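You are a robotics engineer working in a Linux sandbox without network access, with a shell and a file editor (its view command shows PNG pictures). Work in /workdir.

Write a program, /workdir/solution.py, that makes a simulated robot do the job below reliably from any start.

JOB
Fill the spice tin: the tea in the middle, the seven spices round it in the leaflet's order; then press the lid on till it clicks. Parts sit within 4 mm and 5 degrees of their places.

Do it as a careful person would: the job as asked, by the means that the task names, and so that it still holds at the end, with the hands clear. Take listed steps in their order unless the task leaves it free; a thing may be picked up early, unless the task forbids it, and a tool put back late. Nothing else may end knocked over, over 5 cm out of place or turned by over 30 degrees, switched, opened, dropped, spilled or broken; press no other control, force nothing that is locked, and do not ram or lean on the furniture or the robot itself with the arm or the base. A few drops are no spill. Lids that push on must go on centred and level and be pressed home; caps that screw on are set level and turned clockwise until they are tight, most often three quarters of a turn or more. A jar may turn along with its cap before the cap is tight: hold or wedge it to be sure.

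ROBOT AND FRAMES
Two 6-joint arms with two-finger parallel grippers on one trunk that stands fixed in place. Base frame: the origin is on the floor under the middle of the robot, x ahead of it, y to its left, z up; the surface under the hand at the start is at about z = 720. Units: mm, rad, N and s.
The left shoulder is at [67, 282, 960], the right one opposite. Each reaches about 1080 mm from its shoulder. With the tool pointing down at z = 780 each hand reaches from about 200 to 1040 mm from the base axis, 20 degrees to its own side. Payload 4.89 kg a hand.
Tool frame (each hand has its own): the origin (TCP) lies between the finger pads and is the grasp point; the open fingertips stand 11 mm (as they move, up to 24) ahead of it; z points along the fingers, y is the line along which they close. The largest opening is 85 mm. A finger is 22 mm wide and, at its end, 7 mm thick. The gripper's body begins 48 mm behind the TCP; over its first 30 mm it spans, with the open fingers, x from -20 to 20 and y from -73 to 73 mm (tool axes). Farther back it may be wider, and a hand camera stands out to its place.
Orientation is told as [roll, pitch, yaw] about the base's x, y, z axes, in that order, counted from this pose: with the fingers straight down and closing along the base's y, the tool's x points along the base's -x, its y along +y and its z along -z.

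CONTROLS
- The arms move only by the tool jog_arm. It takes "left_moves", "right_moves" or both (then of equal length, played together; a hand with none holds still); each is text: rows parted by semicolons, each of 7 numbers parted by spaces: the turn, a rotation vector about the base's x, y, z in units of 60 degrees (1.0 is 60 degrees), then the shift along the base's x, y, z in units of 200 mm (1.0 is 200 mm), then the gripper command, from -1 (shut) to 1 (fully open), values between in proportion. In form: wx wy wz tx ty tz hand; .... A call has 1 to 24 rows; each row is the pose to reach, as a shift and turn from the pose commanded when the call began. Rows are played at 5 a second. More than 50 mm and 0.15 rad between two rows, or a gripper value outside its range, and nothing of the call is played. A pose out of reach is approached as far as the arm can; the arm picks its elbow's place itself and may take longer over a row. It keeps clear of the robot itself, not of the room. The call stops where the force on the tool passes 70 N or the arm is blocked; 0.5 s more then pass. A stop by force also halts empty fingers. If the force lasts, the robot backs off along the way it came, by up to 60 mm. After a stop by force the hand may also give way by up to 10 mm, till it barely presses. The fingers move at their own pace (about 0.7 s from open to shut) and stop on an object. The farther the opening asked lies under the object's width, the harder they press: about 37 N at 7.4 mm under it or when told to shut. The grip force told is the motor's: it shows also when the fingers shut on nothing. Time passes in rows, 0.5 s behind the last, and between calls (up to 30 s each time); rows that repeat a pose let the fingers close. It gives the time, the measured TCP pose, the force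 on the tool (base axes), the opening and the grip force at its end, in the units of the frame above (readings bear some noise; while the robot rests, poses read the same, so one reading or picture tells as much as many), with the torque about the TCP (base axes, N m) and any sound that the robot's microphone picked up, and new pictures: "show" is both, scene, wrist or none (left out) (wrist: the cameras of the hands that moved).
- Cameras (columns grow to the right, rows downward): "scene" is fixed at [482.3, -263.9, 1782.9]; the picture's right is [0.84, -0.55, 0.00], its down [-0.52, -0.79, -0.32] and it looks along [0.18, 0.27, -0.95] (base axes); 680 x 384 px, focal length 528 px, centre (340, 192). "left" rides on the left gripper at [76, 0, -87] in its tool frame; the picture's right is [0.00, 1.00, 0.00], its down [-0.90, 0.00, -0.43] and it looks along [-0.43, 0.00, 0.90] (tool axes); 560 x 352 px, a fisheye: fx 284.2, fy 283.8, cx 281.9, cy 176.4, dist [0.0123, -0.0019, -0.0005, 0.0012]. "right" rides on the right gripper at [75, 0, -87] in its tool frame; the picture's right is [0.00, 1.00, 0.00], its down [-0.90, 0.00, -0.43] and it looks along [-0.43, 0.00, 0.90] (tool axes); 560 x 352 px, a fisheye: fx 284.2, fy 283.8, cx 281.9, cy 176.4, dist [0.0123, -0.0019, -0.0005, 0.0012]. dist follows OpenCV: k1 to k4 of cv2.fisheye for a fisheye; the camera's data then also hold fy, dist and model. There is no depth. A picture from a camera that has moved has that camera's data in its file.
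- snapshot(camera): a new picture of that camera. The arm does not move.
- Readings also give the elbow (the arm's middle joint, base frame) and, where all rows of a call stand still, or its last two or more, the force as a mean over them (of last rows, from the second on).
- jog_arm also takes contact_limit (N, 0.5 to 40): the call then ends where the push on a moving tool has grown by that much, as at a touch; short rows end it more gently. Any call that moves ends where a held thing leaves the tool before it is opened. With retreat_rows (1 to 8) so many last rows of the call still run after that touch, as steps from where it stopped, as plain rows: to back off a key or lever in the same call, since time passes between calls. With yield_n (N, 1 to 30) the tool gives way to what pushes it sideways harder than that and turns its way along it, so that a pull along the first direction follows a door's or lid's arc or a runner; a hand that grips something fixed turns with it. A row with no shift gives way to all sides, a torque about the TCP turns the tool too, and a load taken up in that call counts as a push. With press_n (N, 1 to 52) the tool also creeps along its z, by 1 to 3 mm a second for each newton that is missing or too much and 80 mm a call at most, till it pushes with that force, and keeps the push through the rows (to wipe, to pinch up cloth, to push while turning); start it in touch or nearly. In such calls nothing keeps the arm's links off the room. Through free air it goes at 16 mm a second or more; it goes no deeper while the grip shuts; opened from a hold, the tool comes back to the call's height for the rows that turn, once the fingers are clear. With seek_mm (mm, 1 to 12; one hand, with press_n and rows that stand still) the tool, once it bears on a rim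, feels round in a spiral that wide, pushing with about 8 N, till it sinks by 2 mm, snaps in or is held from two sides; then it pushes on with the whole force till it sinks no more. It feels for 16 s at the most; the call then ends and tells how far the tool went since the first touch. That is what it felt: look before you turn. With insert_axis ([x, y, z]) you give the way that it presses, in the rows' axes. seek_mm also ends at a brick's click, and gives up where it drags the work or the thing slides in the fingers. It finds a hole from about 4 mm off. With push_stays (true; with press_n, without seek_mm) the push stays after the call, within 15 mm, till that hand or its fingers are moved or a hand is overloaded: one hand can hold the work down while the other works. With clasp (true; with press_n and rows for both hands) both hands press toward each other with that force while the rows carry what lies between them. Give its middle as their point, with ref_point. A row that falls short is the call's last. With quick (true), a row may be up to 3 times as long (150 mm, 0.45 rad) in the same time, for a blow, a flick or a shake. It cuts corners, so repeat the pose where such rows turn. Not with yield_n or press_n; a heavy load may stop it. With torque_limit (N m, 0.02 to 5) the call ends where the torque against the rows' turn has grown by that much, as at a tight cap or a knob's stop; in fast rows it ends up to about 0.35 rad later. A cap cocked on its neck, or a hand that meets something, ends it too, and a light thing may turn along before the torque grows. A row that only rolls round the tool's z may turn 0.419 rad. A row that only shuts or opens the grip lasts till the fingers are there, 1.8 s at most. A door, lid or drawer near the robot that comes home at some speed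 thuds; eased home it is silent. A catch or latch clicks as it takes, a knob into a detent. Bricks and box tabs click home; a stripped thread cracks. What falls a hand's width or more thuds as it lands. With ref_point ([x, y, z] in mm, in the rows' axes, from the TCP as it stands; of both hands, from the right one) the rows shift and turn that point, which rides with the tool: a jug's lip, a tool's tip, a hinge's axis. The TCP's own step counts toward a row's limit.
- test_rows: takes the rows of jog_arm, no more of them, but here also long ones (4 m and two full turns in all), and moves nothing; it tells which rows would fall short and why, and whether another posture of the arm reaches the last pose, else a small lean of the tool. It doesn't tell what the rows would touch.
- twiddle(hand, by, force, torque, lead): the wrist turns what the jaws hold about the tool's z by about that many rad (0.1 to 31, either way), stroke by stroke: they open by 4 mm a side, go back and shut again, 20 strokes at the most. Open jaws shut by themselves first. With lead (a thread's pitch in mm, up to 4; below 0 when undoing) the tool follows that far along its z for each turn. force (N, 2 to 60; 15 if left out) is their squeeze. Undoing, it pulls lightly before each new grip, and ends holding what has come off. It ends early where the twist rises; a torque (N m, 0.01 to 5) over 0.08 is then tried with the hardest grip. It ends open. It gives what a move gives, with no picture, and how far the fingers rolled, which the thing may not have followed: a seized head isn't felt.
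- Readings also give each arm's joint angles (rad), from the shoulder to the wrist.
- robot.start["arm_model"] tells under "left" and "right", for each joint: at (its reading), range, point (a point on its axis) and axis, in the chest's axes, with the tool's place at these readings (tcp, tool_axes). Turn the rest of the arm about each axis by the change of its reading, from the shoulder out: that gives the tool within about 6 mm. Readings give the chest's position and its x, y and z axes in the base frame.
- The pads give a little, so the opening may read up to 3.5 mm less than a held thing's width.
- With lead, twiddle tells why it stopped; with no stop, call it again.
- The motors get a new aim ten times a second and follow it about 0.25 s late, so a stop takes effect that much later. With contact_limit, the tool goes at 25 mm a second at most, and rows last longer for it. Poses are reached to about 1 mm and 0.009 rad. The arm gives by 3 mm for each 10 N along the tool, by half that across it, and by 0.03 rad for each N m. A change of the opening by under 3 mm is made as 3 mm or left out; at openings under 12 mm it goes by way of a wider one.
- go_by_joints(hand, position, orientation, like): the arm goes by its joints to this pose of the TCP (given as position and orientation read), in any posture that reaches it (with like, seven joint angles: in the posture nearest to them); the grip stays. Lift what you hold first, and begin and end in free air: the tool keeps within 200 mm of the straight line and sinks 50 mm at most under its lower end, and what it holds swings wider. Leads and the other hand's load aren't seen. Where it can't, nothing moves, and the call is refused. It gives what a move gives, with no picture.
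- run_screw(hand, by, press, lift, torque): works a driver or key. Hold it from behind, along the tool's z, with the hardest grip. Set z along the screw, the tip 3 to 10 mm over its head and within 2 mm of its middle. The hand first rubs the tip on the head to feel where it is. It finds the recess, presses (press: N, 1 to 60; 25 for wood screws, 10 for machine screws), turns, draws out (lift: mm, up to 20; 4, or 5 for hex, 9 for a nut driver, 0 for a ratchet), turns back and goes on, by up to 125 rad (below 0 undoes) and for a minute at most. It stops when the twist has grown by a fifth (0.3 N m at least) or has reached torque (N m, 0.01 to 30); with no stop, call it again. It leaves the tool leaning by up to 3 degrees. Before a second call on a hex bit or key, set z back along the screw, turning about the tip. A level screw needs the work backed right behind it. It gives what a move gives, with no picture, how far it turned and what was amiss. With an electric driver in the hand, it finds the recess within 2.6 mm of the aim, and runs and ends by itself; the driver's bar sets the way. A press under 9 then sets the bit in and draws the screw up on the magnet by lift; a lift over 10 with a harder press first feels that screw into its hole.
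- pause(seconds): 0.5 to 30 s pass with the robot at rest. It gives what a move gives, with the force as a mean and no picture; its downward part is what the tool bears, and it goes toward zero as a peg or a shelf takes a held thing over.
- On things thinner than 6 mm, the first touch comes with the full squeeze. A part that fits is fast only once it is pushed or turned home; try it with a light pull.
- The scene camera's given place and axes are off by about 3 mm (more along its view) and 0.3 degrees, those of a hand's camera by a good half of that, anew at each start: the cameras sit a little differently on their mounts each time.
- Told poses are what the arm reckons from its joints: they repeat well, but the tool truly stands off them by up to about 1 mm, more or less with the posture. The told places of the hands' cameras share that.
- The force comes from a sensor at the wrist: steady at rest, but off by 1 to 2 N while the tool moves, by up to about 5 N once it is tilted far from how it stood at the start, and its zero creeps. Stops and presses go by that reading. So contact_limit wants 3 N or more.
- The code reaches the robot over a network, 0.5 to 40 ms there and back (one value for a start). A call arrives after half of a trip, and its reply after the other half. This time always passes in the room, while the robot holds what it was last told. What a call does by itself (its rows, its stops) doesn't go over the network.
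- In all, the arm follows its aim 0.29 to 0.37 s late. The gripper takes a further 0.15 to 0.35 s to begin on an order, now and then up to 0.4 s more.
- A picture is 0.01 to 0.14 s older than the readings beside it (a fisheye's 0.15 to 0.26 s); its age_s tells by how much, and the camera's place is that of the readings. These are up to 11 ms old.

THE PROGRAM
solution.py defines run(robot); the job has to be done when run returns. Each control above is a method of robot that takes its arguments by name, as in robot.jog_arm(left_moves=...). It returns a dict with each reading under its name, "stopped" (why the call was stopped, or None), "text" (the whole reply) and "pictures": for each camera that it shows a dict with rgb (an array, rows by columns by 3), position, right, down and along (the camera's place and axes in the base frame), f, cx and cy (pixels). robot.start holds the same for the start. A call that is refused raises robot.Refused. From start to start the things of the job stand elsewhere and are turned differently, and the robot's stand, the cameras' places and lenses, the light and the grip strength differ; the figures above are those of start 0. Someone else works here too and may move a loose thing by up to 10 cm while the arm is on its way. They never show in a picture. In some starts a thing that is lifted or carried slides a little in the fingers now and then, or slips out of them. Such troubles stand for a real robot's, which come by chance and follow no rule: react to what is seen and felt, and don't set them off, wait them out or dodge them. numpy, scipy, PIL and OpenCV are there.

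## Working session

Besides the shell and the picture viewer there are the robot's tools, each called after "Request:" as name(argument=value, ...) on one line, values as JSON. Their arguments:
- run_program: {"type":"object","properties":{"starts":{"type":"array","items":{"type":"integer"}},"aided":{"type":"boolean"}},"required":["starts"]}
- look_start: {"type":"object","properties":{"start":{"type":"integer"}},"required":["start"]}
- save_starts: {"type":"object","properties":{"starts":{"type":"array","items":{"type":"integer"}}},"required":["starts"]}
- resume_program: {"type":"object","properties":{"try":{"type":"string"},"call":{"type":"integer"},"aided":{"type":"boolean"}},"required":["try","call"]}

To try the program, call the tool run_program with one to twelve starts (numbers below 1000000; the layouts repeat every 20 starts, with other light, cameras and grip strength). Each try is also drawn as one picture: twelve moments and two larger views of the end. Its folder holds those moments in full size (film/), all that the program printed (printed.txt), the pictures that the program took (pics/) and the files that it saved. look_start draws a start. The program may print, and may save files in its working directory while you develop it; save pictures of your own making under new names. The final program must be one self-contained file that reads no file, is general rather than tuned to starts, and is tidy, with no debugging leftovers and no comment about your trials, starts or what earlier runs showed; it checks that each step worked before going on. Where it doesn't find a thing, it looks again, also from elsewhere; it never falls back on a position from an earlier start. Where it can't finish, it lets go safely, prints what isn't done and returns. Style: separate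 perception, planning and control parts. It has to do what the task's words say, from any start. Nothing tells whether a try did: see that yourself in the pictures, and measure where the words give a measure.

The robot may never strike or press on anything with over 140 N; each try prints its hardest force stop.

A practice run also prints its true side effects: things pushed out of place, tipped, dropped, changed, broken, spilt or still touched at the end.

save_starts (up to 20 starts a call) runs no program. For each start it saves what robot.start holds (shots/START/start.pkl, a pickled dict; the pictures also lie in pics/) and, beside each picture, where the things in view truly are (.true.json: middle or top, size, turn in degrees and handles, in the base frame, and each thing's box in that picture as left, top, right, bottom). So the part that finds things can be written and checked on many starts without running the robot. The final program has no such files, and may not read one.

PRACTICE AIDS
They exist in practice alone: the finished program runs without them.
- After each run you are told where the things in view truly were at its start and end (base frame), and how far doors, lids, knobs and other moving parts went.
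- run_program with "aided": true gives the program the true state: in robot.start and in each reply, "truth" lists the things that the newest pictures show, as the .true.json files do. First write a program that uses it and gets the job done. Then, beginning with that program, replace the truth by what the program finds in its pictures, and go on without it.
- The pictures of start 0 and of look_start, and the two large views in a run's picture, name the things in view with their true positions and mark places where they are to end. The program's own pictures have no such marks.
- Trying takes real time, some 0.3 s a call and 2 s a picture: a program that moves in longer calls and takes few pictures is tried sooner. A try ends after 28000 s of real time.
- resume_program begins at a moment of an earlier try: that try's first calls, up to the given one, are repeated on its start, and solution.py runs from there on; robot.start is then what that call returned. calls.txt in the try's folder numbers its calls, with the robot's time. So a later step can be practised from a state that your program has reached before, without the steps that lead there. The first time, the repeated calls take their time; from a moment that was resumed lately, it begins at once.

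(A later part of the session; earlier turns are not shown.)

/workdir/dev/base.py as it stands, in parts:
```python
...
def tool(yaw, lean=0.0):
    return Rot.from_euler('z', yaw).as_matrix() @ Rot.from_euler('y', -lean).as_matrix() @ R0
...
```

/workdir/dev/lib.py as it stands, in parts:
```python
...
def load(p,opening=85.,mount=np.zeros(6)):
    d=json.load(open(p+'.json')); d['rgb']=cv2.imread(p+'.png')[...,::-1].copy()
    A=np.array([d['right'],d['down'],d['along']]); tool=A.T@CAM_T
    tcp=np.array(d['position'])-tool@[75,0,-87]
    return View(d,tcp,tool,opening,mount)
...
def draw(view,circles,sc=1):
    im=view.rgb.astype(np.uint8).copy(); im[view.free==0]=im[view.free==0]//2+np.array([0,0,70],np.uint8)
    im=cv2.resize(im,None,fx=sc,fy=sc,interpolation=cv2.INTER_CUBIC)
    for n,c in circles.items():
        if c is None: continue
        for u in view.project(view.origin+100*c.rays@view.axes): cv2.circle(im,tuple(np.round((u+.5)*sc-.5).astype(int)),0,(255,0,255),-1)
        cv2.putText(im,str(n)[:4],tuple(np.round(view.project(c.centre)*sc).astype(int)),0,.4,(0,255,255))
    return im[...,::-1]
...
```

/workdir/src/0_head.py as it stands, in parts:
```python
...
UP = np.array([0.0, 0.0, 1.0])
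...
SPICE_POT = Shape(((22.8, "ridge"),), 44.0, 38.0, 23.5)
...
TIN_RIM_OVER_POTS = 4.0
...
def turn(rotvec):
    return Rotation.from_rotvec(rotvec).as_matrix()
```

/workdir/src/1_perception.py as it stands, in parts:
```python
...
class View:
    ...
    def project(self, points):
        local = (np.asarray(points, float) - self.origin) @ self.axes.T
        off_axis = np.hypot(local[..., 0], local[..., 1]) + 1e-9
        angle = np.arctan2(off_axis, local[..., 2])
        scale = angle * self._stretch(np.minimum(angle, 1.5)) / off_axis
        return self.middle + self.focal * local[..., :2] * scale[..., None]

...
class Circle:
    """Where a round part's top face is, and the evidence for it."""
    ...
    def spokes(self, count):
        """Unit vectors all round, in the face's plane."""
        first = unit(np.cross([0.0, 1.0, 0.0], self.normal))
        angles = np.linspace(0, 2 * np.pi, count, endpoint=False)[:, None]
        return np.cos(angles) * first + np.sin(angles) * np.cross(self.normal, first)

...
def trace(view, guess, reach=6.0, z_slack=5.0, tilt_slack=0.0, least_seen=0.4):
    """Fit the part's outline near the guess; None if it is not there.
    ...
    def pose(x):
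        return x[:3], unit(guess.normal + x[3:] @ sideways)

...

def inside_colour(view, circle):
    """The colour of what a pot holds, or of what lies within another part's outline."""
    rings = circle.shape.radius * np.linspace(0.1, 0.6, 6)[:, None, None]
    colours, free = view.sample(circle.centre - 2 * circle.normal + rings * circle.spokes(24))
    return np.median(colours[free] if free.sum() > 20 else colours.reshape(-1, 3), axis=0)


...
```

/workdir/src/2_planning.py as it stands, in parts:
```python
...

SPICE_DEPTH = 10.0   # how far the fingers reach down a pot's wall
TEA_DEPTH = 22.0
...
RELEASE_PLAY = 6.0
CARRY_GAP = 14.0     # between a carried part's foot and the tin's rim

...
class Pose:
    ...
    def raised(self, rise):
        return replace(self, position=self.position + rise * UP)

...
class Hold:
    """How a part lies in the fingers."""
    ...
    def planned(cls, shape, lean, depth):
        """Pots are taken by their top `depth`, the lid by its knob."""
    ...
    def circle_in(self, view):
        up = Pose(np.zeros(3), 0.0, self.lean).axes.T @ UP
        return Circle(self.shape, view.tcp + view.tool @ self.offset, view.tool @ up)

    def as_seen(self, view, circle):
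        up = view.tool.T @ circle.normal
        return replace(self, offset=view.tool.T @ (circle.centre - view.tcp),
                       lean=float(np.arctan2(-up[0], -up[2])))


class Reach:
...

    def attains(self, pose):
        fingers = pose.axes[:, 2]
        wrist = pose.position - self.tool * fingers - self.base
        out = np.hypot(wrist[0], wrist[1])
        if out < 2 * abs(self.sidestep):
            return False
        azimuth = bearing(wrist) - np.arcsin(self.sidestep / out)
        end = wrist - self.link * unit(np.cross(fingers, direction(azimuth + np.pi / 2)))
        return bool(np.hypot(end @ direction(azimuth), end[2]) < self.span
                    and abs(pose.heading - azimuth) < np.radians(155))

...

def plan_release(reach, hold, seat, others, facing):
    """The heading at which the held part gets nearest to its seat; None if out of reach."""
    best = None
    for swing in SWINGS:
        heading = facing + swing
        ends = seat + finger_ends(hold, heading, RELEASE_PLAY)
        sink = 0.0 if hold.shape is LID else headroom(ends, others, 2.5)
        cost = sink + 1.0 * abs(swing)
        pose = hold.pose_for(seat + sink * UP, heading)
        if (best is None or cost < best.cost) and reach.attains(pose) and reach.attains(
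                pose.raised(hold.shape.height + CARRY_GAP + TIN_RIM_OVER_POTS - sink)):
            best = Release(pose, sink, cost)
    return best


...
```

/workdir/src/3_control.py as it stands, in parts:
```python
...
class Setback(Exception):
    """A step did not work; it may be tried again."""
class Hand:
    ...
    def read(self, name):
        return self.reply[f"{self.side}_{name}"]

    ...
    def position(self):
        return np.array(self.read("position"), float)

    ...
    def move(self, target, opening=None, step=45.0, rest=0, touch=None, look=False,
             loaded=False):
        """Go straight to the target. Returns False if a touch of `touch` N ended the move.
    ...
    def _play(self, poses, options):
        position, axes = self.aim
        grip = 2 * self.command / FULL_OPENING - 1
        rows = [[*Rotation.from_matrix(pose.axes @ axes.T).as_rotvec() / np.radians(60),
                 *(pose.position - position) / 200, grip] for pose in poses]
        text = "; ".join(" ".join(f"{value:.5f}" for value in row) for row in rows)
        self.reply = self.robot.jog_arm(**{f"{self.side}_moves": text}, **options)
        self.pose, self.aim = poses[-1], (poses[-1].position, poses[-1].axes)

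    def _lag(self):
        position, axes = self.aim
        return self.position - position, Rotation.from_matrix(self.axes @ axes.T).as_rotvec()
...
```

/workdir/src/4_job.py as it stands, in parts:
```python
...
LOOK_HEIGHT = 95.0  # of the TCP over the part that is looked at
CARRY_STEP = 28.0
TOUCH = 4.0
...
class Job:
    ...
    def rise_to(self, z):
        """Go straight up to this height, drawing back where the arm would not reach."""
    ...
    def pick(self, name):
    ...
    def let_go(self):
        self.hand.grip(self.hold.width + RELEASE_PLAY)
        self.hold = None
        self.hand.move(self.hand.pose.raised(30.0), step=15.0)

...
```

```bash
cd /workdir && cat src/4_job.py; cat dev/lib.py dev/build.sh
```

```text
# ======================================================================================
# The job
# ======================================================================================

HIGH = 310.0        # over the table: clear of all that stands on it
LOOK_HEIGHT = 95.0  # of the TCP over the part that is looked at
CARRY_STEP = 28.0
TOUCH = 4.0
SEAT_TOLERANCE = 3.0
PRESS_LIMIT = 48.0
ATTEMPTS = 6


class Job:
    def __init__(self, robot):
        self.robot = robot
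        self.hand = Hand(robot, "right")
        self.reach = Reach(robot.start, "right")
        self.table_z = TABLE_Z
        self.facing = None
        self.bearings = {}
        self.parts = {}
        self.seated = []
        self.hold = None
        self.view = None
        self.lid_shut = False

    # ---- looking ---------------------------------------------------------------------

    def look(self, pose, opening=None):
        if pose is None:
            raise Setback("there is no place to look from")
        if self.hold:
            self.view = self.hand.look(pose, step=CARRY_STEP)
        else:
            self.view = self.hand.look(pose, opening or FULL_OPENING)
        return self.view

    def rise_to(self, z):
        """Go straight up to this height, drawing back where the arm would not reach."""
        pose = self.hand.pose
        if pose.position[2] > z - 2:
            return
        inward = -direction(self.reach.outward(pose.position))
        for back in np.arange(0.0, 300.0, 10.0):
            target = replace(pose, position=at_height(pose.position + back * inward, z))
            if self.reach.attains(target):
                self.hand.move(target, step=CARRY_STEP if self.hold else 45.0)
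                return

    def look_from_high(self, point):
        self.rise_to(self.table_z + HIGH)
        return self.look(self.reach.viewpoint(at_height(point, self.table_z), HIGH,
                                              self.reach.outward(point)))

    def look_from_near(self, circle, swing=0.0):
        heading = self.reach.outward(circle.centre) if self.facing is None else self.facing
        rim = at_height(circle.centre, max(circle.centre[2], self.table_z + SPICE_POT.top))
        return self.look(self.reach.viewpoint(rim, LOOK_HEIGHT, heading + swing))

    def survey_points(self, near):
        """Points to look down on: round the last known place, then all over the arm's range."""
        if near is not None:
            yield near
        for out, angles in ((720, (35, 60, 10)), (560, (65, 35, 5)), (850, (15, 35, 55, -10))):
            for angle in angles:
                yield self.reach.base + out * direction(np.radians(angle))

    def note(self, view, names):
        """Record those of the named parts that the view shows clearly; returns their names."""
        found = {}
        spots = sightings(view, names, self.table_z)
        for name in names:
            for _, _, centre in [spot for spot in spots if spot[1] == name][:3]:
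                circle = recognise(view, name, Circle(SHAPES[name], centre), z_slack=8.0,
                                   reach=5 * view.pixel_size(centre), least_seen=0.5)
                if circle and abs(circle.centre[2] - centre[2]) < 12 and self.fits(name, circle):
                    found[name] = circle
                    break
        self.parts.update(found)
        return list(found), spots

    def fits(self, name, circle):
        """Tell the tin from the lid: the empty tin is grey within, and they stand apart."""
        if name == "tin" and not self.seated:
            return np.abs(colour_features(circle.colour)[:2]).sum() < 0.035
        if name == "lid" and "tin" in self.parts:
            return apart(circle.centre, self.parts["tin"].centre) > 60
        return True

    def search(self, name):
        """Find a part whose place is not known well, from more and more places."""
        if self.view and self.view.origin[2] < self.table_z + HIGH and self.note(
                self.view, [name])[0]:
            return self.parts[name]
        last = self.parts.get(name)
        inspected = []
        for point in self.survey_points(last.centre if last else None):
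            found, spots = self.note(self.look_from_high(point), [name])
            if found and apart(self.parts[name].centre, self.view.origin) < 150:
                return self.parts[name]
            leads = [self.parts[name].centre] if found else [
                centre for score, _, centre in spots[:2] if score > 0.6]
            for lead in leads:
                if all(apart(lead, other) > 30 for other in inspected):
                    inspected.append(lead)
                    if self.note(self.look_from_high(lead), [name])[0]:
                        return self.parts[name]
        raise Setback(f"the {name} is nowhere to be seen")

    def remeasure(self, view, name, **slacks):
        """Trace a part where it was last seen; None if it is no longer there."""
        last = self.parts[name]
        circle = recognise(view, name, Circle(last.shape, last.centre), **slacks)
        if circle:
            self.parts[name] = circle
        return circle

    def locate(self, name):
        """Stand over a part and measure it."""
        if name not in self.parts:
            self.search(name)
        for _ in range(4):
            view = self.look_from_near(self.parts[name])
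            if self.remeasure(view, name, reach=9.0, least_seen=0.5):
                return self.parts[name]
            print(f"the {name} is not where it was; looking for it")
            self.search(name)
        raise Setback(f"the {name} could not be measured")

    # ---- getting ready ---------------------------------------------------------------

    def park_other_arm(self):
        other = Hand(self.robot, "left")
        base = Reach(self.robot.start, "left").base
        other.move(other.pose.at(self.table_z + HIGH + 120))
        other.move(Pose(at_height(base + 415 * direction(0.35), self.table_z + HIGH + 220), 0.2))

    def calibrate(self):
        """Look at the spice pots from several sides to learn how the camera sits."""
        self.note(self.look_from_high(next(self.survey_points(None))), list(SHAPES))
        if sum(name in self.parts for name in SPICES) < 4:
            for name in SPICES:
                if name not in self.parts:
                    self.search(name)
                    self.note(self.view, SPICES)
        middle = np.median([self.parts[n].centre for n in SPICES if n in self.parts], axis=0)
        outward = self.reach.outward(middle)
        self.look_from_high(middle)
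        self.note(self.view, SPICES)
        observations = []
        for swing, height, lean in ((0.0, 160, 0.0), (-1.3, 130, 0.0), (0.0, 120, 0.4),
                                    (1.3, 130, 0.0)):
            pose = self.reach.viewpoint(middle, height, outward + swing, ahead=15 - 110 * lean)
            view = self.look(pose and replace(pose, lean=max(lean, pose.lean)))
            lost = [name for name in SPICES if name not in self.parts
                    or not self.remeasure(view, name, reach=8.0, least_seen=0.5)]
            if not observations:
                lost = set(lost) - set(self.note(view, lost)[0])
            observations += [(view, name, self.parts[name]) for name in SPICES if name not in lost]
        if len({id(view) for view, _, _ in observations}) < 4 or len(observations) < 12:
            self.parts.clear()
            raise Setback("too few pots were seen to calibrate the camera")
        mount, rim_z, misfit = fit_mount(observations)
        if misfit > 0.35:
            raise Setback("the pots' pictures do not agree")
        self.hand.mount, self.table_z = mount, rim_z - SPICE_POT.top
        print("DBG mount", mount[:3].round(2), np.degrees(mount[3:]).round(2), round(rim_z, 2), round(misfit, 3), len(observations))

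    def read_leaflet(self):
        """Read the order from two places; the leaflet stands beyond the tin."""
        if "tin" not in self.parts:
            self.search("tin")
        tin = at_height(self.parts["tin"].centre, self.table_z + HIGH - 60)
        pots = np.median([self.parts[n].centre for n in SPICES if n in self.parts], axis=0)
        back = bearing(tin - pots) + np.pi / 2
        back += np.pi * (np.cos(back - self.reach.outward(tin)) < 0)
        self.rise_to(tin[2])
        readings = []
        for side, swing, lean in ((70, -0.2, 0.6), (-70, 0.2, 0.6), (0, 0.0, 0.5), (90, 0.3, 0.6),
                                  (-90, -0.3, 0.6), (0, 0.7, 0.5), (0, -0.7, 0.5)):
            place = tin - 30 * direction(back) + side * direction(back + np.pi / 2)
            pose = Pose(place, wrap(back + swing), lean)
            view = self.look(pose) if self.reach.attains(pose) else None
            rays = view and read_diagram(view)
            if not rays:
                continue
            for earlier in readings:
                layout = (apart(earlier[0].origin, view.origin) > 50
                          and lay_out_diagram(earlier, (view, rays)))
                if layout:
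                    self.bearings, self.facing = layout
                    print("the leaflet's order, clockwise:", ", ".join(self.spice_order()))
                    return
            readings.append((view, rays))
        self.parts.pop("tin")
        raise Setback("the leaflet could not be read")

    def spice_order(self):
        """Clockwise from the top of the leaflet's diagram."""
        return sorted(SPICES, key=lambda name: (self.facing - self.bearings[name]) % (2 * np.pi))

    # ---- the tin and what is in it ---------------------------------------------------

    def ring_turn(self):
        """How far the ring of pots stands turned from the leaflet's, as with a moved tin."""
        tin = self.parts["tin"].centre
        turns = [np.exp(1j * (bearing(self.parts[name].centre - tin) - self.bearings[name]))
                 for name in self.seated if name != "tea"]
        return float(np.angle(np.sum(turns))) if turns else 0.0

    def seat(self, name):
        """Where the centre of this part's face belongs."""
        tin = self.parts["tin"].centre
        if name == "lid":
            return tin + LID_OVER_RIM * UP
        floor = tin - TIN_RIM_OVER_POTS * UP
        if name == "tea":
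            return floor
        return floor + RING_RADIUS * direction(self.bearings[name] + self.ring_turn())

    def others(self, name):
        return [circle for other, circle in self.parts.items() if other != name]

    def inspect_tin(self):
        """Measure the tin and the pots in it from above."""
        before = self.parts["tin"].centre
        tin = self.locate("tin")
        shift = tin.centre - before
        for name in self.seated:
            self.parts[name] = replace(self.parts[name], centre=self.parts[name].centre + shift)
        lost = [name for name in self.seated
                if not self.remeasure(self.view, name, reach=4.0, z_slack=1.0)]
        if lost:
            self.note(self.view, lost)

    def offset_from_seat(self, name):
        return self.parts[name].centre - self.seat(name)

    # ---- taking and setting down -----------------------------------------------------

    def carry_pose(self, centre, heading):
        z = self.table_z + TIN.top + CARRY_GAP + self.hold.shape.height
        return self.hold.pose_for(at_height(centre, z + 8 * (self.hold.shape is LID)), heading)

    def pick(self, name):
        for _ in range(3):
            part = self.locate(name)
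            for other in self.parts:
                if other != name and apart(self.parts[other].centre, part.centre) < 100:
                    self.remeasure(self.view, other, reach=5.0, z_slack=2.0)
            grasp = plan_transfer(self.reach, part, self.seat(name), self.others(name), self.facing)
            if grasp is None:
                raise Setback(f"no way to take the {name} was found")
            view = self.look(grasp.pose.raised(45.0), grasp.opening)
            part = self.remeasure(view, name, reach=5.0, z_slack=2.0)
            if part:
                break
        else:
            raise Setback(f"the {name} does not stay in sight")
        pose = grasp.hold.pose_for(part.centre, grasp.pose.heading)
        print("DBG pick", name, part.centre.round(1), round(part.support, 2), round(part.seen, 2), part.colour.round(), "head", round(np.degrees(pose.heading)), "lean", round(np.degrees(pose.lean), 1), grasp.opening)
        self.hand.move(pose.raised(45.0))
        if not self.hand.move(pose, step=5.0, touch=TOUCH, rest=1):
            raise Setback(f"the fingers met something on their way to the {name}")
        self.hand.grip(0.0)
        if abs(self.hand.opening - grasp.hold.width) > 4.0:
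            self.hand.grip(grasp.opening)
            raise Setback(f"the fingers missed the {name}")
        self.hold = grasp.hold
        self.hand.move(self.carry_pose(part.centre, pose.heading), step=15.0)

    def check_hold(self, name, view):
        """See how the part lies in the fingers now; it may have slid."""
        if self.hand.opening < self.hold.width - 8.0:
            raise Setback(f"the {name} has left the fingers")
        expected = self.hold.circle_in(view)
        circle = trace(view, expected, reach=8.0, z_slack=6.0, tilt_slack=0.15, least_seen=0.35)
        if circle is None:
            raise Setback(f"the {name} is not seen in the fingers")
        seen = self.hold.as_seen(view, circle)
        print("DBG hold", name, (seen.offset - self.hold.offset).round(2), round(np.degrees(seen.lean - self.hold.lean), 1), round(np.degrees(np.arcsin((view.tool.T @ circle.normal)[1])), 1), round(circle.support, 2), round(circle.seen, 2), self.hand.opening)
        if abs(seen.lean - self.hold.lean) < 0.035:
            seen = replace(seen, lean=self.hold.lean)
        self.hold = seen
        if circle.shape is not LID:
            view.hide(circle.corners())

    def plan_setting_down(self, name):
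        seat = self.seat(name)
        if name != "lid":
            pots = [self.parts[other] for other in self.seated]
            seat = roomiest(seat, self.hold.shape.radius, self.parts["tin"], pots)
        release = plan_release(self.reach, self.hold, seat, self.others(name), self.facing)
        if release is None:
            raise Setback(f"the {name}'s place is out of reach")
        return seat, release

    def hover(self, name):
        """Bring the held part over its place, by what the camera shows there."""
        for _ in range(5):
            seat, release = self.plan_setting_down(name)
            pose = self.carry_pose(seat, release.pose.heading)
            view = self.look(pose)
            self.check_hold(name, view)
            before = self.parts["tin"].centre
            tin = self.remeasure(view, "tin", reach=5.0, z_slack=0.5, least_seen=0.25)
            print("DBG tin", None if tin is None else ((tin.centre - before).round(2), round(tin.support, 2), round(tin.seen, 2)))
            if tin is None:
                print("the tin is not where it was; looking for it")
                self.find_tin_while_holding()
                continue
            for other in self.seated:
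                pot = self.parts[other]
                self.parts[other] = replace(pot, centre=pot.centre + tin.centre - before)
            seat, release = self.plan_setting_down(name)
            wanted = self.carry_pose(seat, release.pose.heading)
            if (np.linalg.norm(wanted.position - pose.position) < 4.0
                    and abs(wanted.heading - pose.heading) < 0.2):
                self.hand.move(wanted, rest=1)
                return release
        raise Setback(f"the {name} could not be brought over its place")

    def find_tin_while_holding(self):
        before = self.parts["tin"].centre
        for ahead, rise in ((0.0, 0.0), (50.0, 70.0), (-20.0, 110.0)):
            if rise:
                pose = self.carry_pose(before + ahead * direction(self.facing), self.facing)
                self.look(self.within_reach(pose.raised(rise)))
                self.view.hide(self.hold.circle_in(self.view).corners())
            if self.note(self.view, ["tin"])[0]:
                shift = self.parts["tin"].centre - before
                for name in self.seated:
                    self.parts[name] = replace(self.parts[name],
                                               centre=self.parts[name].centre + shift)
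                self.note(self.view, self.seated)
                return
        raise Setback("the tin is not to be seen")

    def within_reach(self, pose):
        inward = -direction(self.reach.outward(pose.position))
        for back in np.arange(0.0, 300.0, 10.0):
            nearer = replace(pose, position=pose.position + back * inward)
            if self.reach.attains(nearer):
                return nearer
        return None

    def lower(self, name, release, play):
        """Lower the held part; True once it is within `play` of where it is to be let go."""
        target = release.pose if release.sink else release.pose.raised(-1.5)
        self.hand.move(target, step=4.0, touch=TOUCH, rest=1)
        short = self.hand.position[2] - release.pose.position[2]
        print("DBG lower", name, "sink", round(release.sink, 1), "short", round(short, 1), "head", round(np.degrees(release.pose.heading)), (self.hand.position - release.pose.position).round(1))
        return short < play

    def set_down(self, name, play):
        for _ in range(3):
            release = self.hover(name)
            top = self.hand.pose
            if self.lower(name, release, play):
                self.parts[name] = Circle(SHAPES[name], self.seat(name))
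                self.let_go()
                return
            print(f"the {name} met something on its way down")
            self.hand.move(top, step=15.0)
        raise Setback(f"the {name} does not go into its place")

    def let_go(self):
        self.hand.grip(self.hold.width + RELEASE_PLAY)
        self.hold = None
        self.hand.move(self.hand.pose.raised(30.0), step=15.0)

    def recover(self):
        """After a setback: empty fingers open and rise clear."""
        if self.hold and self.hand.opening < self.hold.width - 8.0:
            self.hold = None
        if not self.hold:
            self.rise_to(self.table_z + SPICE_POT.top + LOOK_HEIGHT)

    # ---- the steps -------------------------------------------------------------------

    def put_in(self, name):
        if not self.hold:
            self.pick(name)
        self.set_down(name, play=3.0)
        self.inspect_tin()
        pot = self.remeasure(self.view, name, reach=5.0, z_slack=3.0)
        if pot is None:
            raise Setback(f"the {name} is not seen in its place")
        off = self.offset_from_seat(name)
        print("DBG seated", name, off.round(2), round(pot.support, 2), round(pot.seen, 2), self.parts["tin"].centre.round(1))
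        if np.hypot(*off[:2]) > SEAT_TOLERANCE or off[2] > 5.0:
            raise Setback(f"the {name} is not seated")
        self.seated.append(name)
        print(f"the {name} is in")

    def put_lid_on(self):
        if not self.hold:
            self.pick("lid")
        self.set_down("lid", play=5.0)

    def press_lid(self):
        lid = self.locate("lid")
        print("DBG lid", (lid.centre - self.seat("lid")).round(2), round(lid.support, 2))
        knob = lid.centre + KNOB_TOP * UP
        poses = (Pose(knob, self.reach.outward(knob), lean) for lean in LEANS)
        poses = (replace(pose, position=knob - tip_ahead(0) * pose.axes[:, 2]) for pose in poses)
        pose = next(pose for pose in poses if self.reach.attains(pose.raised(25.0)))
        self.hand.move(pose.raised(25.0), opening=0.0, rest=3)
        unloaded = self.hand.upward_force
        if self.hand.move(pose.raised(-5.0), step=3.0, touch=TOUCH):
            raise Setback("the lid's knob was not felt")
        touched = self.hand.pose
        clicked = False
        for depth in np.arange(2.5, 30.0, 2.5):
            self.hand.move(touched.raised(-depth), rest=2, loaded=True)
            force = self.hand.upward_force - unloaded
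            print("DBG press", depth, round(force, 1), self.hand.position, self.hand.heard)
            if clicked or force > PRESS_LIMIT:
                break
            clicked = any(sound in self.hand.heard for sound in ("snap", "click"))
        self.hand.move(pose.raised(40.0), step=10.0)
        if not clicked:
            raise Setback("the lid did not click")
        self.lid_shut = True
        lid = self.locate("lid")
        print("DBG lid", (lid.centre - self.seat("lid")).round(2), round(lid.support, 2))

    def attempt(self, step, *arguments):
        for _ in range(ATTEMPTS):
            try:
                return step(*arguments)
            except Setback as setback:
                print(f"setback: {setback}")
                self.recover()
        raise Setback("too many setbacks")

    def do(self):
        self.attempt(self.park_other_arm)
        self.attempt(self.calibrate)
        self.attempt(self.read_leaflet)
        self.attempt(self.inspect_tin)
        for name in ["tea"] + self.spice_order():
            self.attempt(self.put_in, name)
        print("DBG ring", {n: self.offset_from_seat(n)[:2].round(1).tolist() for n in self.seated})
        self.attempt(self.put_lid_on)
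        self.attempt(self.press_lid)


def run(robot):
    job = Job(robot)
    try:
        job.do()
        print("done: the tin is filled and its lid has clicked home")
    except Setback as setback:
        print(f"not done: {setback}")
    job.rise_to(job.table_z + HIGH)
import sys, json, glob, pickle, os
exec(''.join(open(f).read() for f in sorted(glob.glob('/workdir/src/[0-9]_*.py'))))
np.set_printoptions(suppress=True,precision=2,linewidth=200)
R0 = np.diag([-1.0, 1.0, -1.0])
TN={'spice tin':'tin','tea leaf pot':'tea','window lid':'lid','rose petal pot':'rose',**{s+' pot':s for s in SPICES}}
CAM_T=np.array([[0,1,0],[-0.9021,0,-0.4315],[-0.4315,0,0.9021]])
def load(p,opening=85.,mount=np.zeros(6)):
    d=json.load(open(p+'.json')); d['rgb']=cv2.imread(p+'.png')[...,::-1].copy()
    A=np.array([d['right'],d['down'],d['along']]); tool=A.T@CAM_T
    tcp=np.array(d['position'])-tool@[75,0,-87]
    return View(d,tcp,tool,opening,mount)
def truth(s):
    T={}
    for c in ('scene','left','right'):
        for x in json.load(open(f'/workdir/shots/{s%20}/pics/000_{c}.true.json'))['things']:
            if x['name'] in TN: T[TN[x['name']]]=np.array(x['centre'])
    return T
def draw(view,circles,sc=1):
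    im=view.rgb.astype(np.uint8).copy(); im[view.free==0]=im[view.free==0]//2+np.array([0,0,70],np.uint8)
    im=cv2.resize(im,None,fx=sc,fy=sc,interpolation=cv2.INTER_CUBIC)
    for n,c in circles.items():
        if c is None: continue
        for u in view.project(view.origin+100*c.rays@view.axes): cv2.circle(im,tuple(np.round((u+.5)*sc-.5).astype(int)),0,(255,0,255),-1)
        cv2.putText(im,str(n)[:4],tuple(np.round(view.project(c.centre)*sc).astype(int)),0,.4,(0,255,255))
    return im[...,::-1]
def sheet(ims,cols,out='/workdir/dev/a.png'):
    ims=list(ims)
    while len(ims)%cols: ims.append(np.zeros_like(ims[0]))
    cv2.imwrite(out,np.vstack([np.hstack(ims[i:i+cols]) for i in range(0,len(ims),cols)]))
#!/bin/bash
cd /workdir; cat src/[0-9]_*.py > solution.py
if [ "$1" = clean ]; then sed -i '/print("DBG/d' solution.py; fi
python3 -m py_compile solution.py && wc -l solution.py
```

```bash
cd /workdir && cat runs/009_start7/printed.txt; ls runs/009_start7/pics | head -80; cat runs/009_start7/calls.txt | cut -c1-200 | head -80
```

```text
DBG mount [ 1.83  1.02 -0.7 ] [ 0.24 -0.16  0.25] 763.8 0.108 26
the leaflet's order, clockwise: ginger, saffron, cardamom, turmeric, cinnamon, rose, pepper
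DBG pick tea [ 999.9 -174.6  763.8] 0.98 0.98 [58. 44. 38.] head 26 lean 15.0 76.0
DBG hold tea [-0.59  0.21 -0.72] 0.3 -0.1 0.94 0.65 58.0
DBG tin (array([ 0.38, -0.37,  0.29]), np.float64(0.69), np.float64(0.46))
DBG lower tea sink 0.0 short 0.7 head 41 [0.6 0.1 0.7]
DBG seated tea [ 0.46 -0.34 -0.08] 1.0 1.0 [850.7 -37.5 766.1]
the tea is in
DBG pick ginger [573.9 193.3 765.1] 0.99 0.99 [192. 179. 143.] head 41 lean 7.5 65.0
DBG hold ginger [6.6  0.66 2.15] -3.4 0.9 0.62 0.43 46.3
DBG tin (array([-0.51,  0.04,  0.21]), np.float64(1.0), np.float64(0.51))
setback: the ginger's place is out of reach
setback: the ginger's place is out of reach
setback: the ginger's place is out of reach
setback: the ginger's place is out of reach
setback: the ginger's place is out of reach
setback: the ginger's place is out of reach
not done: too many setbacks
000_left.json
000_left.png
000_right.json
000_right.png
000_scene.json
000_scene.png
003_right.json
003_right.png
004_right.json
004_right.png
006_right.json
006_right.png
007_right.json
007_right.png
009_right.json
009_right.png
010_right.json
010_right.png
015_right.json
015_right.png
016_right.json
016_right.png
017_right.json
017_right.png
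019_right.json
019_right.png
020_right.json
020_right.png
026_right.json
026_right.png
033_right.json
033_right.png
034_right.json
034_right.png
036_right.json
036_right.png
042_right.json
042_right.png
1 1.1 s jog_arm
2 2.9 s jog_arm
3 5.0 s jog_arm
4 7.5 s jog_arm
5 9.4 s jog_arm
6 12.5 s jog_arm
7 16.5 s jog_arm
8 20.5 s jog_arm
9 21.8 s jog_arm
10 26.0 s jog_arm
11 26.9 s jog_arm
12 29.2 s jog_arm
13 32.0 s jog_arm
14 33.9 s jog_arm
15 36.1 s jog_arm
16 37.0 s jog_arm
17 39.6 s jog_arm
18 41.9 s jog_arm
19 43.3 s jog_arm
20 46.0 s jog_arm
21 47.1 s jog_arm
22 51.2 s jog_arm
23 52.8 s jog_arm
24 53.8 s jog_arm
25 55.5 s jog_arm
26 58.2 s jog_arm
27 59.7 s jog_arm
28 60.6 s jog_arm
29 63.2 s jog_arm
30 65.1 s jog_arm
31 66.5 s jog_arm
32 70.6 s jog_arm
33 73.0 s jog_arm
```

```bash
cd /workdir && export OMP_NUM_THREADS=1 OPENBLAS_NUM_THREADS=1 && python3 - <<'E'
import cv2,numpy as np
a=[cv2.resize(cv2.imread(f'runs/009_start7/pics/{n}_right.png'),None,fx=2,fy=2,interpolation=cv2.INTER_CUBIC) for n in ('036','042')]
cv2.imwrite('dev/a.png',np.vstack(a))
E
```

```text
(no output)
```

View /workdir/dev/a.png

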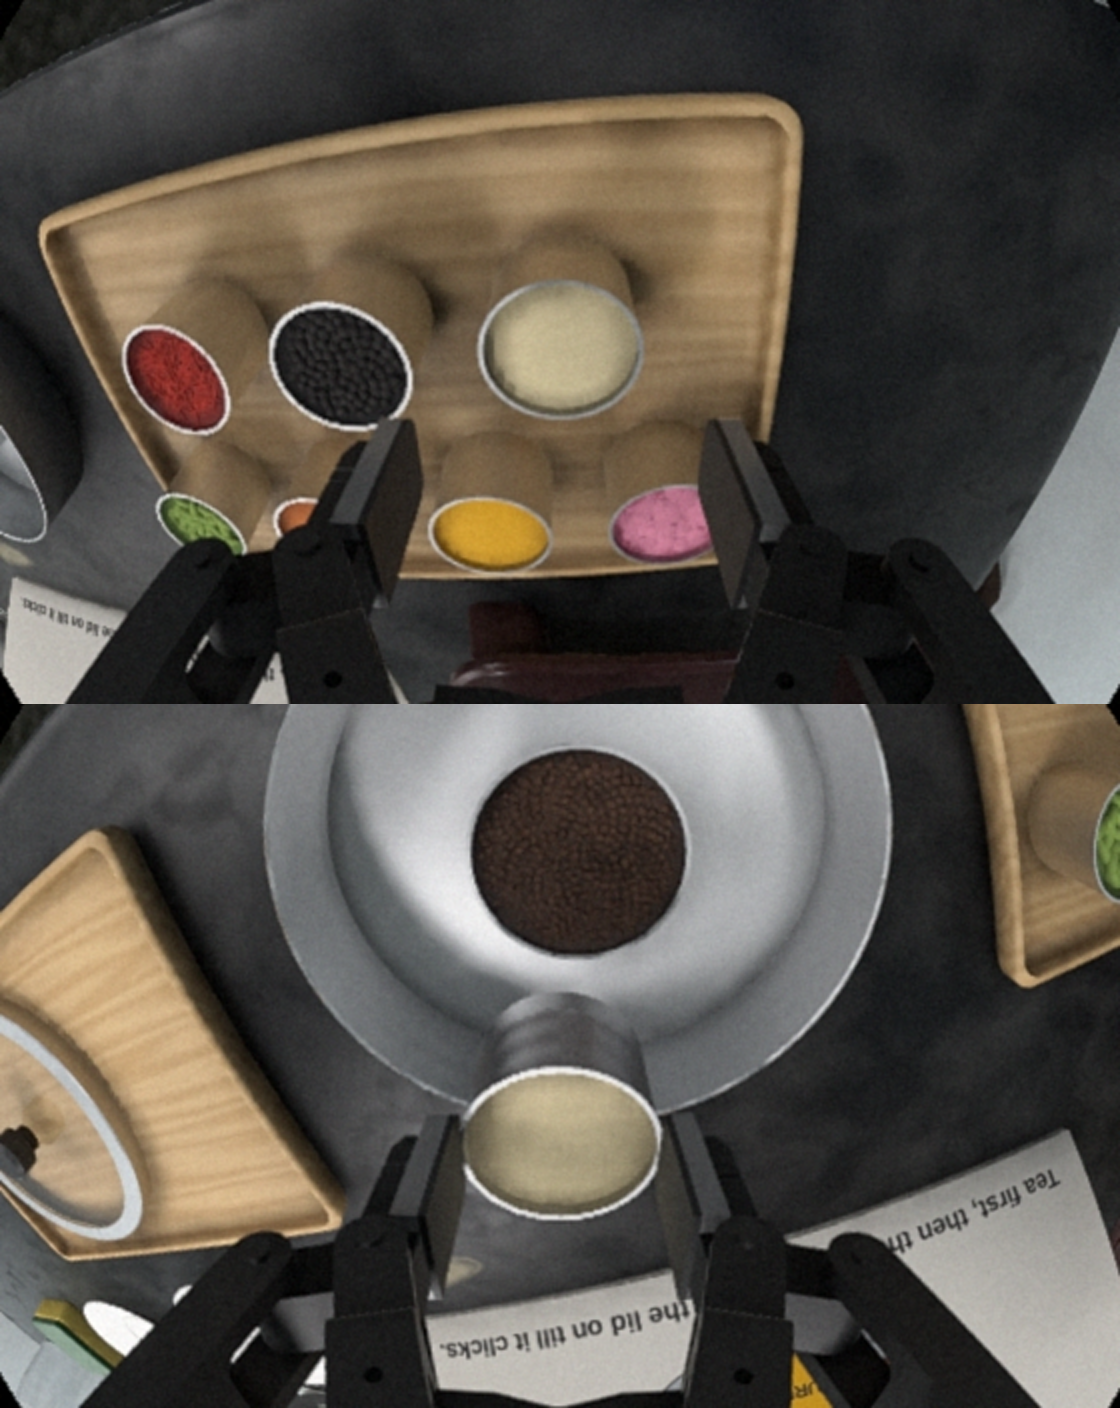

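```bash
cd /workdir && export OMP_NUM_THREADS=1 OPENBLAS_NUM_THREADS=1 && cat > dev/t4.py <<'E'
exec(open('/workdir/dev/lib.py').read())
mount=np.r_[1.83,1.02,-0.7,np.radians([0.24,-0.16,0.25])]
v=load('runs/009_start7/pics/042_right',46.3,mount)
h=Hold.planned(SPICE_POT,np.radians(7.5),10.0)
e=h.circle_in(v)
im=draw(v,{},3).copy()
def ell(c,col):
    p=v.project(c.centre+22.8*c.spokes(60))
    for u in p: cv2.circle(im,tuple(np.round((u+.5)*3-.5).astype(int)),1,col,-1)
ell(e,(0,255,0))
c=trace(v,e,reach=8.0,z_slack=6.0,tilt_slack=0.15,least_seen=0.35)
ell(c,(255,0,255)); s=h.as_seen(v,c); print(s.offset-h.offset,np.degrees(s.lean-h.lean),c.support,c.seen)
for t in (-20,-15,-10,-5,0,5,10,15,20):
    h2=replace(h,lean=h.lean+np.radians(t))
    c=trace(v,h2.circle_in(v),reach=10.0,z_slack=10.0,tilt_slack=0.3,least_seen=0.35)
    if c: s=h.as_seen(v,c); print(t,s.offset-h.offset,np.degrees(s.lean-h.lean),c.support,c.seen)
cv2.imwrite('dev/a.png',im[350:950,500:1200])
E
python3 dev/t4.py
```

```text
[6.9  0.69 2.28] -3.4666432941575254 0.6212121212121212 0.4270833333333333
0 [6.59 0.67 2.8 ] -3.90653188215275 0.6119402985074627 0.4270833333333333
5 [1.29 0.43 7.07] -0.04590461354745149 1.0 0.7395833333333334
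```

View /workdir/dev/a.png

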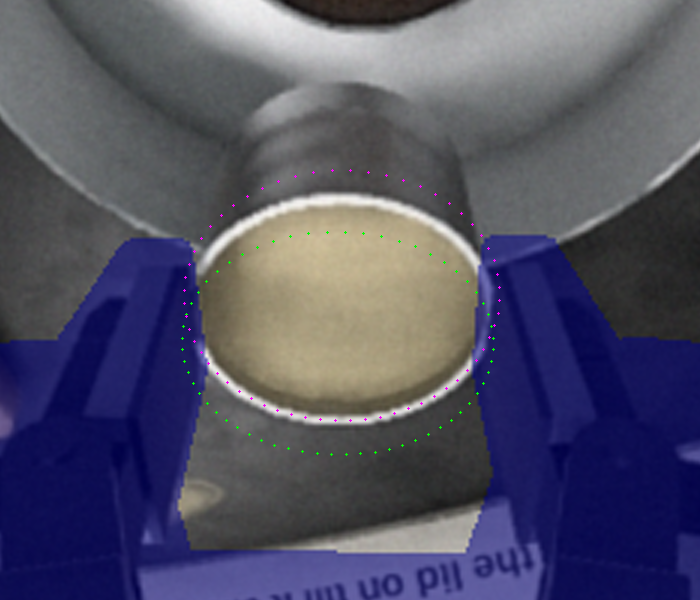

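```bash
cd /workdir && python3 - <<'E'
import re
def sub(path, old, new, n=1):
    s=open(path).read()
    assert s.count(old)>=1, (path, old)
    if n==1: assert s.count(old)==1, (path, old, s.count(old))
    open(path,'w').write(s.replace(old,new))

P='src/1_perception.py'
sub(P,'''def inside_colour(view, circle):''','''def trace_held(view, expected):
    """The outline of a held part, which may have slid or swung between the fingers."""
    best = None
    for swing in (0.0, 0.2, -0.2, 0.4, -0.4):
        normal = turn(swing * view.tool[:, 1]) @ expected.normal
        for sag in (0.0, 4.0, 8.0, 12.0, -4.0):
            guess = Circle(expected.shape, expected.centre - sag * UP, normal)
            circle = trace(view, guess, reach=8.0, z_slack=10.0, tilt_slack=0.25, least_seen=0.35)
            if circle and (best is None or circle.seen > best.seen):
                best = circle
            if best and best.support > 0.9:
                return best
    return best if best and best.support > 0.75 else None


def inside_colour(view, circle):''')

P='src/2_planning.py'
sub(P,'SPICE_DEPTH = 10.0 ','SPICE_DEPTH = 13.0 ')
sub(P,'''    def attains(self, pose):
''','''    def attains(self, pose, margin=0.0):
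''')
sub(P,'end[2]) < self.span\n','end[2]) < self.span - margin\n')
sub(P,'''def plan_release(reach, hold, seat, others, facing):''','''def plan_release(reach, hold, seat, others, facing, margin=0.0):''')
sub(P,'''        if (best is None or cost < best.cost) and reach.attains(pose) and reach.attains(
                pose.raised(hold.shape.height + CARRY_GAP + TIN_RIM_OVER_POTS - sink)):
''','''        above = pose.raised(hold.shape.height + CARRY_GAP + TIN_RIM_OVER_POTS - sink)
        if ((best is None or cost < best.cost) and reach.attains(pose, margin)
                and reach.attains(above, margin)):
''')
sub(P,'plan_release(reach, hold, seat, others, facing)\n            if release','plan_release(reach, hold, seat, others, facing, REACH_MARGIN)\n            if release')
sub(P,'''CARRY_GAP = 14.0 ''','''REACH_MARGIN = 12.0  # kept in hand for a part that slides in the fingers
CARRY_GAP = 16.0 ''')

P='src/3_control.py'
sub(P,'''        self.reply = self.robot.jog_arm(**{f"{self.side}_moves": text}, **options)
''','''        try:
            self.reply = self.robot.jog_arm(**{f"{self.side}_moves": text}, **options)
        except self.robot.Refused as refusal:
            raise Setback(f"a move was refused ({refusal})") from refusal
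''')

P='src/4_job.py'
sub(P,'''        expected = self.hold.circle_in(view)
        circle = trace(view, expected, reach=8.0, z_slack=6.0, tilt_slack=0.15, least_seen=0.35)
''','''        circle = trace_held(view, self.hold.circle_in(view))
''')
sub(P,'''        self.hold = grasp.hold
''','''        self.hold, self.taken_at = grasp.hold, pose
''')
sub(P,'''        self.hold = None
        self.view = None
''','''        self.hold = None
        self.taken_at = None
        self.view = None
''')
sub(P,'''    def recover(self):
        """After a setback: empty fingers open and rise clear."""
        if self.hold and self.hand.opening < self.hold.width - 8.0:
            self.hold = None
        if not self.hold:
            self.rise_to(self.table_z + SPICE_POT.top + LOOK_HEIGHT)
''','''    def put_back(self):
        """Set the held part down where it was taken."""
        above = self.taken_at.raised(65.0)
        self.rise_to(above.position[2])
        self.hand.move(above, step=CARRY_STEP)
        self.hand.move(self.taken_at.raised(-3.0), step=4.0, touch=TOUCH)
        self.let_go()

    def recover(self):
        """After a setback: hold nothing, and rise clear."""
        if self.hold and self.hand.opening > self.hold.width - 8.0:
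            self.put_back()
        self.hold = None
        self.rise_to(self.table_z + SPICE_POT.top + LOOK_HEIGHT)
''')
sub(P,'''        if not self.hold:
            self.pick(name)
''','''        self.pick(name)
''')
sub(P,'''        if not self.hold:
            self.pick("lid")
''','''        self.pick("lid")
''')
E
dev/build.sh
```

```text
1309 solution.py
```

Request:
run_program(starts=[7,0])

```text
start 7: the program ran to its end; ended at 254 s after 117 calls; force stops 0; side effects: none; picture: runs/010_start7/film.png
truly, at the start (base frame, mm): spice tin middle [850.0, -37.0, 743.0], turned -121.0 degrees; turmeric pot middle [653.0, 227.0, 745.0], turned -44.0 degrees; cardamom pot middle [751.0, 133.0, 745.0], turned 6.0 degrees; saffron pot middle [671.0, 99.0, 745.0], turned 56.0 degrees; ginger pot middle [573.0, 193.0, 745.0], turned 106.0 degrees; pepper pot middle [622.0, 146.0, 745.0], turned 156.0 degrees; rose petal pot middle [605.0, 274.0, 745.0], turned -154.0 degrees; cinnamon pot middle [702.0, 180.0, 745.0], turned -104.0 degrees; tea leaf pot middle [999.0, -174.0, 745.0], turned -61.0 degrees; window lid middle [1088.0, -285.0, 744.0], turned -51.0 degrees; mug middle [765.0, 386.0, 844.0], turned -69.0 degrees; paper napkin middle [691.0, 477.0, 812.0], its own corners [[594.0, 476.0, 837.0], [688.0, 378.0, 834.0], [794.0, 484.0, 808.0], [698.0, 580.0, 808.0]], 100% lying open; paper napkin middle [690.0, 477.0, 810.0], its own corners [[594.0, 476.0, 835.0], [688.0, 379.0, 832.0], [794.0, 485.0, 807.0], [697.0, 581.0, 807.0]], 98% lying open; paper napkin middle [691.0, 477.0, 809.0], its own corners [[594.0, 476.0, 833.0], [688.0, 378.0, 831.0], [794.0, 485.0, 806.0], [698.0, 581.0, 806.0]], 100% lying open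; paper napkin middle [690.0, 477.0, 808.0], its own corners [[593.0, 476.0, 832.0], [688.0, 378.0, 829.0], [794.0, 485.0, 805.0], [697.0, 581.0, 805.0]], 97% lying open; mug middle [819.0, 430.0, 844.0], turned -83.0 degrees
truly, at the end (base frame, mm): spice tin middle [850.0, -37.0, 743.0], turned -121.0 degrees; turmeric pot middle [653.0, 227.0, 745.0], turned -44.0 degrees; cardamom pot middle [751.0, 133.0, 745.0], turned 6.0 degrees; saffron pot middle [671.0, 100.0, 745.0], turned 51.0 degrees; ginger pot middle [905.0, -21.0, 743.0], turned 86.0 degrees; pepper pot middle [621.0, 148.0, 745.0], turned 156.0 degrees; rose petal pot middle [605.0, 274.0, 745.0], turned -154.0 degrees; cinnamon pot middle [702.0, 180.0, 745.0], turned -104.0 degrees; tea leaf pot middle [850.0, -37.0, 743.0], turned -41.0 degrees; window lid middle [1088.0, -285.0, 744.0], turned -51.0 degrees; spice tray middle [650.0, 175.0, 729.0], turned -44.0 degrees; mug middle [765.0, 386.0, 844.0], turned -69.0 degrees; mug middle [819.0, 430.0, 844.0], turned -83.0 degrees; paper napkin middle [691.0, 477.0, 812.0], its own corners [[594.0, 476.0, 837.0], [688.0, 378.0, 834.0], [794.0, 484.0, 808.0], [698.0, 580.0, 808.0]], 100% lying open; paper napkin middle [690.0, 477.0, 810.0], its own corners [[594.0, 476.0, 835.0], [688.0, 379.0, 832.0], [794.0, 485.0, 807.0], [697.0, 581.0, 807.0]], 98% lying open; paper napkin middle [691.0, 477.0, 809.0], its own corners [[594.0, 476.0, 833.0], [688.0, 378.0, 831.0], [794.0, 485.0, 806.0], [698.0, 581.0, 806.0]], 100% lying open
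DBG mount [0.55 0.83 0.95] [ 0.22  0.21 -0.06] 763.79 0.109 26
the leaflet's order, clockwise: ginger, saffron, cardamom, turmeric, cinnamon, rose, pepper
DBG pick tea [1001.1 -174.3  762.4] 0.99 0.99 [59. 45. 39.] head 22 lean 15.0 76.0
DBG hold tea [ 0.84  0.13 -0.97] 0.2 0.1 0.94 0.61 57.7
DBG tin (array([ 0.14, -0.23,  0.37]), np.float64(0.78), np.float64(0.53))
DBG lower tea sink 0.0 short 0.9 head 42 [-0.   0.2  0.9]
DBG seated tea [0.01 0.3  0.02] 1.0 1.0 [851.  -36.7 763.9]
the tea is in
DBG pick ginger [574.5 193.5 763.4] 1.0 1.0 [191. 178. 143.] head 42 lean 10.0 65.0
DBG hold ginger [0.42 0.39 0.15] -0.0 -0.2 1.0 0.68 46.3
DBG tin None
the tin is not where it was; looking for it
DBG hold ginger [ 0.   -0.18  0.16] 0.1 -0.2 1.0 0.68 46.3
DBG tin (array([-0.  , -0.04, -0.15]), np.float64(0.9), np.float64(0.48))
DBG lower ginger sink 0.0 short -0.1 head 22 [ 0.4  0.1 -0.1]
DBG seated ginger [ 0.1  -0.13  0.82] 1.0 1.0 [851.2 -36.6 764.9]
the ginger is in
DBG pick saffron [673.   99.5 763.5] 0.78 0.78 [112.  39.  34.] head 42 lean 47.5 65.0
setback: the saffron is not seen in the fingers
DBG pick saffron [672.5  99.2 763.4] 0.78 0.78 [116.  41.  36.] head 42 lean 47.5 65.0
setback: the saffron is not seen in the fingers
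DBG pick saffron [672.9  99.4 763.4] 0.78 0.78 [119.  41.  36.] head 42 lean 47.5 65.0
setback: the saffron is not seen in the fingers
DBG pick saffron [673.1  99.8 763.4] 0.79 0.79 [129.  45.  39.] head 42 lean 47.5 65.0
setback: the saffron is not seen in the fingers
DBG pick saffron [672.8  99.7 763.3] 0.88 0.88 [106.  36.  31.] head 42 lean 47.5 65.0
setback: the saffron is not seen in the fingers
DBG pick saffron [672.7 100.1 762.8] 0.8 0.8 [119.  42.  37.] head 42 lean 47.5 65.0
setback: the saffron is not seen in the fingers
not done: too many setbacks

start 0: the program ran to its end; ended at 204 s after 86 calls; force stops 0; side effects: none; picture: runs/010_start0/film.png
truly, at the start (base frame, mm): spice tin middle [728.0, 16.0, 743.0], turned 137.0 degrees; turmeric pot middle [493.0, 192.0, 745.0], turned -46.0 degrees; cardamom pot middle [587.0, 94.0, 745.0], turned 4.0 degrees; saffron pot middle [506.0, 63.0, 745.0], turned 54.0 degrees; ginger pot middle [412.0, 161.0, 745.0], turned 104.0 degrees; pepper pot middle [459.0, 112.0, 745.0], turned 154.0 degrees; rose petal pot middle [446.0, 241.0, 745.0], turned -156.0 degrees; cinnamon pot middle [540.0, 143.0, 745.0], turned -106.0 degrees; tea leaf pot middle [787.0, -212.0, 745.0], turned -48.0 degrees; window lid middle [899.0, -300.0, 744.0], turned -38.0 degrees; mug middle [588.0, 351.0, 844.0], turned -69.0 degrees; mug middle [642.0, 395.0, 844.0], turned -83.0 degrees; paper napkin middle [514.0, 441.0, 812.0], its own corners [[417.0, 441.0, 837.0], [512.0, 343.0, 834.0], [618.0, 449.0, 808.0], [521.0, 545.0, 808.0]], 100% lying open; paper napkin middle [513.0, 442.0, 810.0], its own corners [[417.0, 441.0, 835.0], [511.0, 343.0, 832.0], [617.0, 450.0, 807.0], [521.0,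 546.0, 807.0]], 98% lying open; paper napkin middle [514.0, 441.0, 809.0], its own corners [[417.0, 440.0, 833.0], [511.0, 343.0, 831.0], [618.0, 449.0, 806.0], [521.0, 545.0, 806.0]], 100% lying open; paper napkin middle [513.0, 442.0, 808.0], its own corners [[416.0, 440.0, 832.0], [511.0, 343.0, 829.0], [617.0, 450.0, 805.0], [520.0, 546.0, 805.0]], 97% lying open
truly, at the end (base frame, mm): spice tin middle [728.0, 16.0, 743.0], turned 137.0 degrees; turmeric pot middle [493.0, 192.0, 745.0], turned -46.0 degrees; cardamom pot middle [587.0, 94.0, 745.0], turned 4.0 degrees; saffron pot middle [506.0, 63.0, 745.0], turned 54.0 degrees; ginger pot middle [782.0, 33.0, 743.0], turned 84.0 degrees; pepper pot middle [459.0, 111.0, 745.0], turned 154.0 degrees; rose petal pot middle [446.0, 241.0, 745.0], turned -156.0 degrees; cinnamon pot middle [540.0, 143.0, 745.0], turned -106.0 degrees; tea leaf pot middle [727.0, 16.0, 743.0], turned -47.0 degrees; window lid middle [899.0, -300.0, 744.0], turned -38.0 degrees; spice tray middle [488.0, 140.0, 729.0], turned -46.0 degrees; mug middle [588.0, 351.0, 844.0], turned -69.0 degrees; mug middle [642.0, 395.0, 844.0], turned -83.0 degrees; paper napkin middle [514.0, 441.0, 812.0], its own corners [[417.0, 441.0, 837.0], [512.0, 343.0, 834.0], [618.0, 449.0, 808.0], [521.0, 545.0, 808.0]], 100% lying open; paper napkin middle [513.0, 442.0, 810.0], its own corners [[417.0, 441.0, 835.0], [511.0, 343.0, 832.0], [617.0, 450.0, 807.0], [521.0, 546.0, 807.0]], 98% lying open; paper napkin middle [514.0, 441.0, 809.0], its own corners [[417.0, 440.0, 833.0], [511.0, 343.0, 831.0], [618.0, 449.0, 806.0], [521.0, 545.0, 806.0]], 100% lying open
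DBG mount [-1.57 -1.22  2.19] [-0.04  0.25 -0.3 ] 764.12 0.096 28
the leaflet's order, clockwise: ginger, saffron, cardamom, turmeric, cinnamon, rose, pepper
the tea is not where it was; looking for it
DBG pick tea [ 824.3 -167.2  762.3] 1.0 1.0 [72. 55. 47.] head 45 lean 0.0 76.0
DBG hold tea [-0.07 -0.19 -0.25] 0.5 0.1 0.98 0.67 58.0
DBG tin (array([-0.26,  0.23,  0.06]), np.float64(0.9), np.float64(0.57))
DBG lower tea sink 0.0 short 0.0 head 45 [-0.2  0.4  0. ]
DBG seated tea [-0.53  0.41 -0.38] 1.0 1.0 [728.6  16.6 764.4]
the tea is in
DBG pick ginger [412.7 161.8 763.2] 0.98 0.98 [202. 188. 152.] head 45 lean 0.0 65.0
DBG hold ginger [0.4  0.08 0.33] -0.2 -0.1 0.99 0.69 46.8
DBG tin (array([ 0.32, -0.26,  0.24]), np.float64(0.92), np.float64(0.47))
DBG lower ginger sink 0.0 short 0.1 head 25 [0.1 0.2 0.1]
DBG seated ginger [-0.16  0.28  0.83] 1.0 1.0 [728.8  16.7 764.5]
the ginger is in
setback: the saffron does not stay in sight
setback: the saffron does not stay in sight
setback: the saffron does not stay in sight
setback: the saffron does not stay in sight
setback: the saffron does not stay in sight
setback: the saffron does not stay in sight
not done: too many setbacks
```

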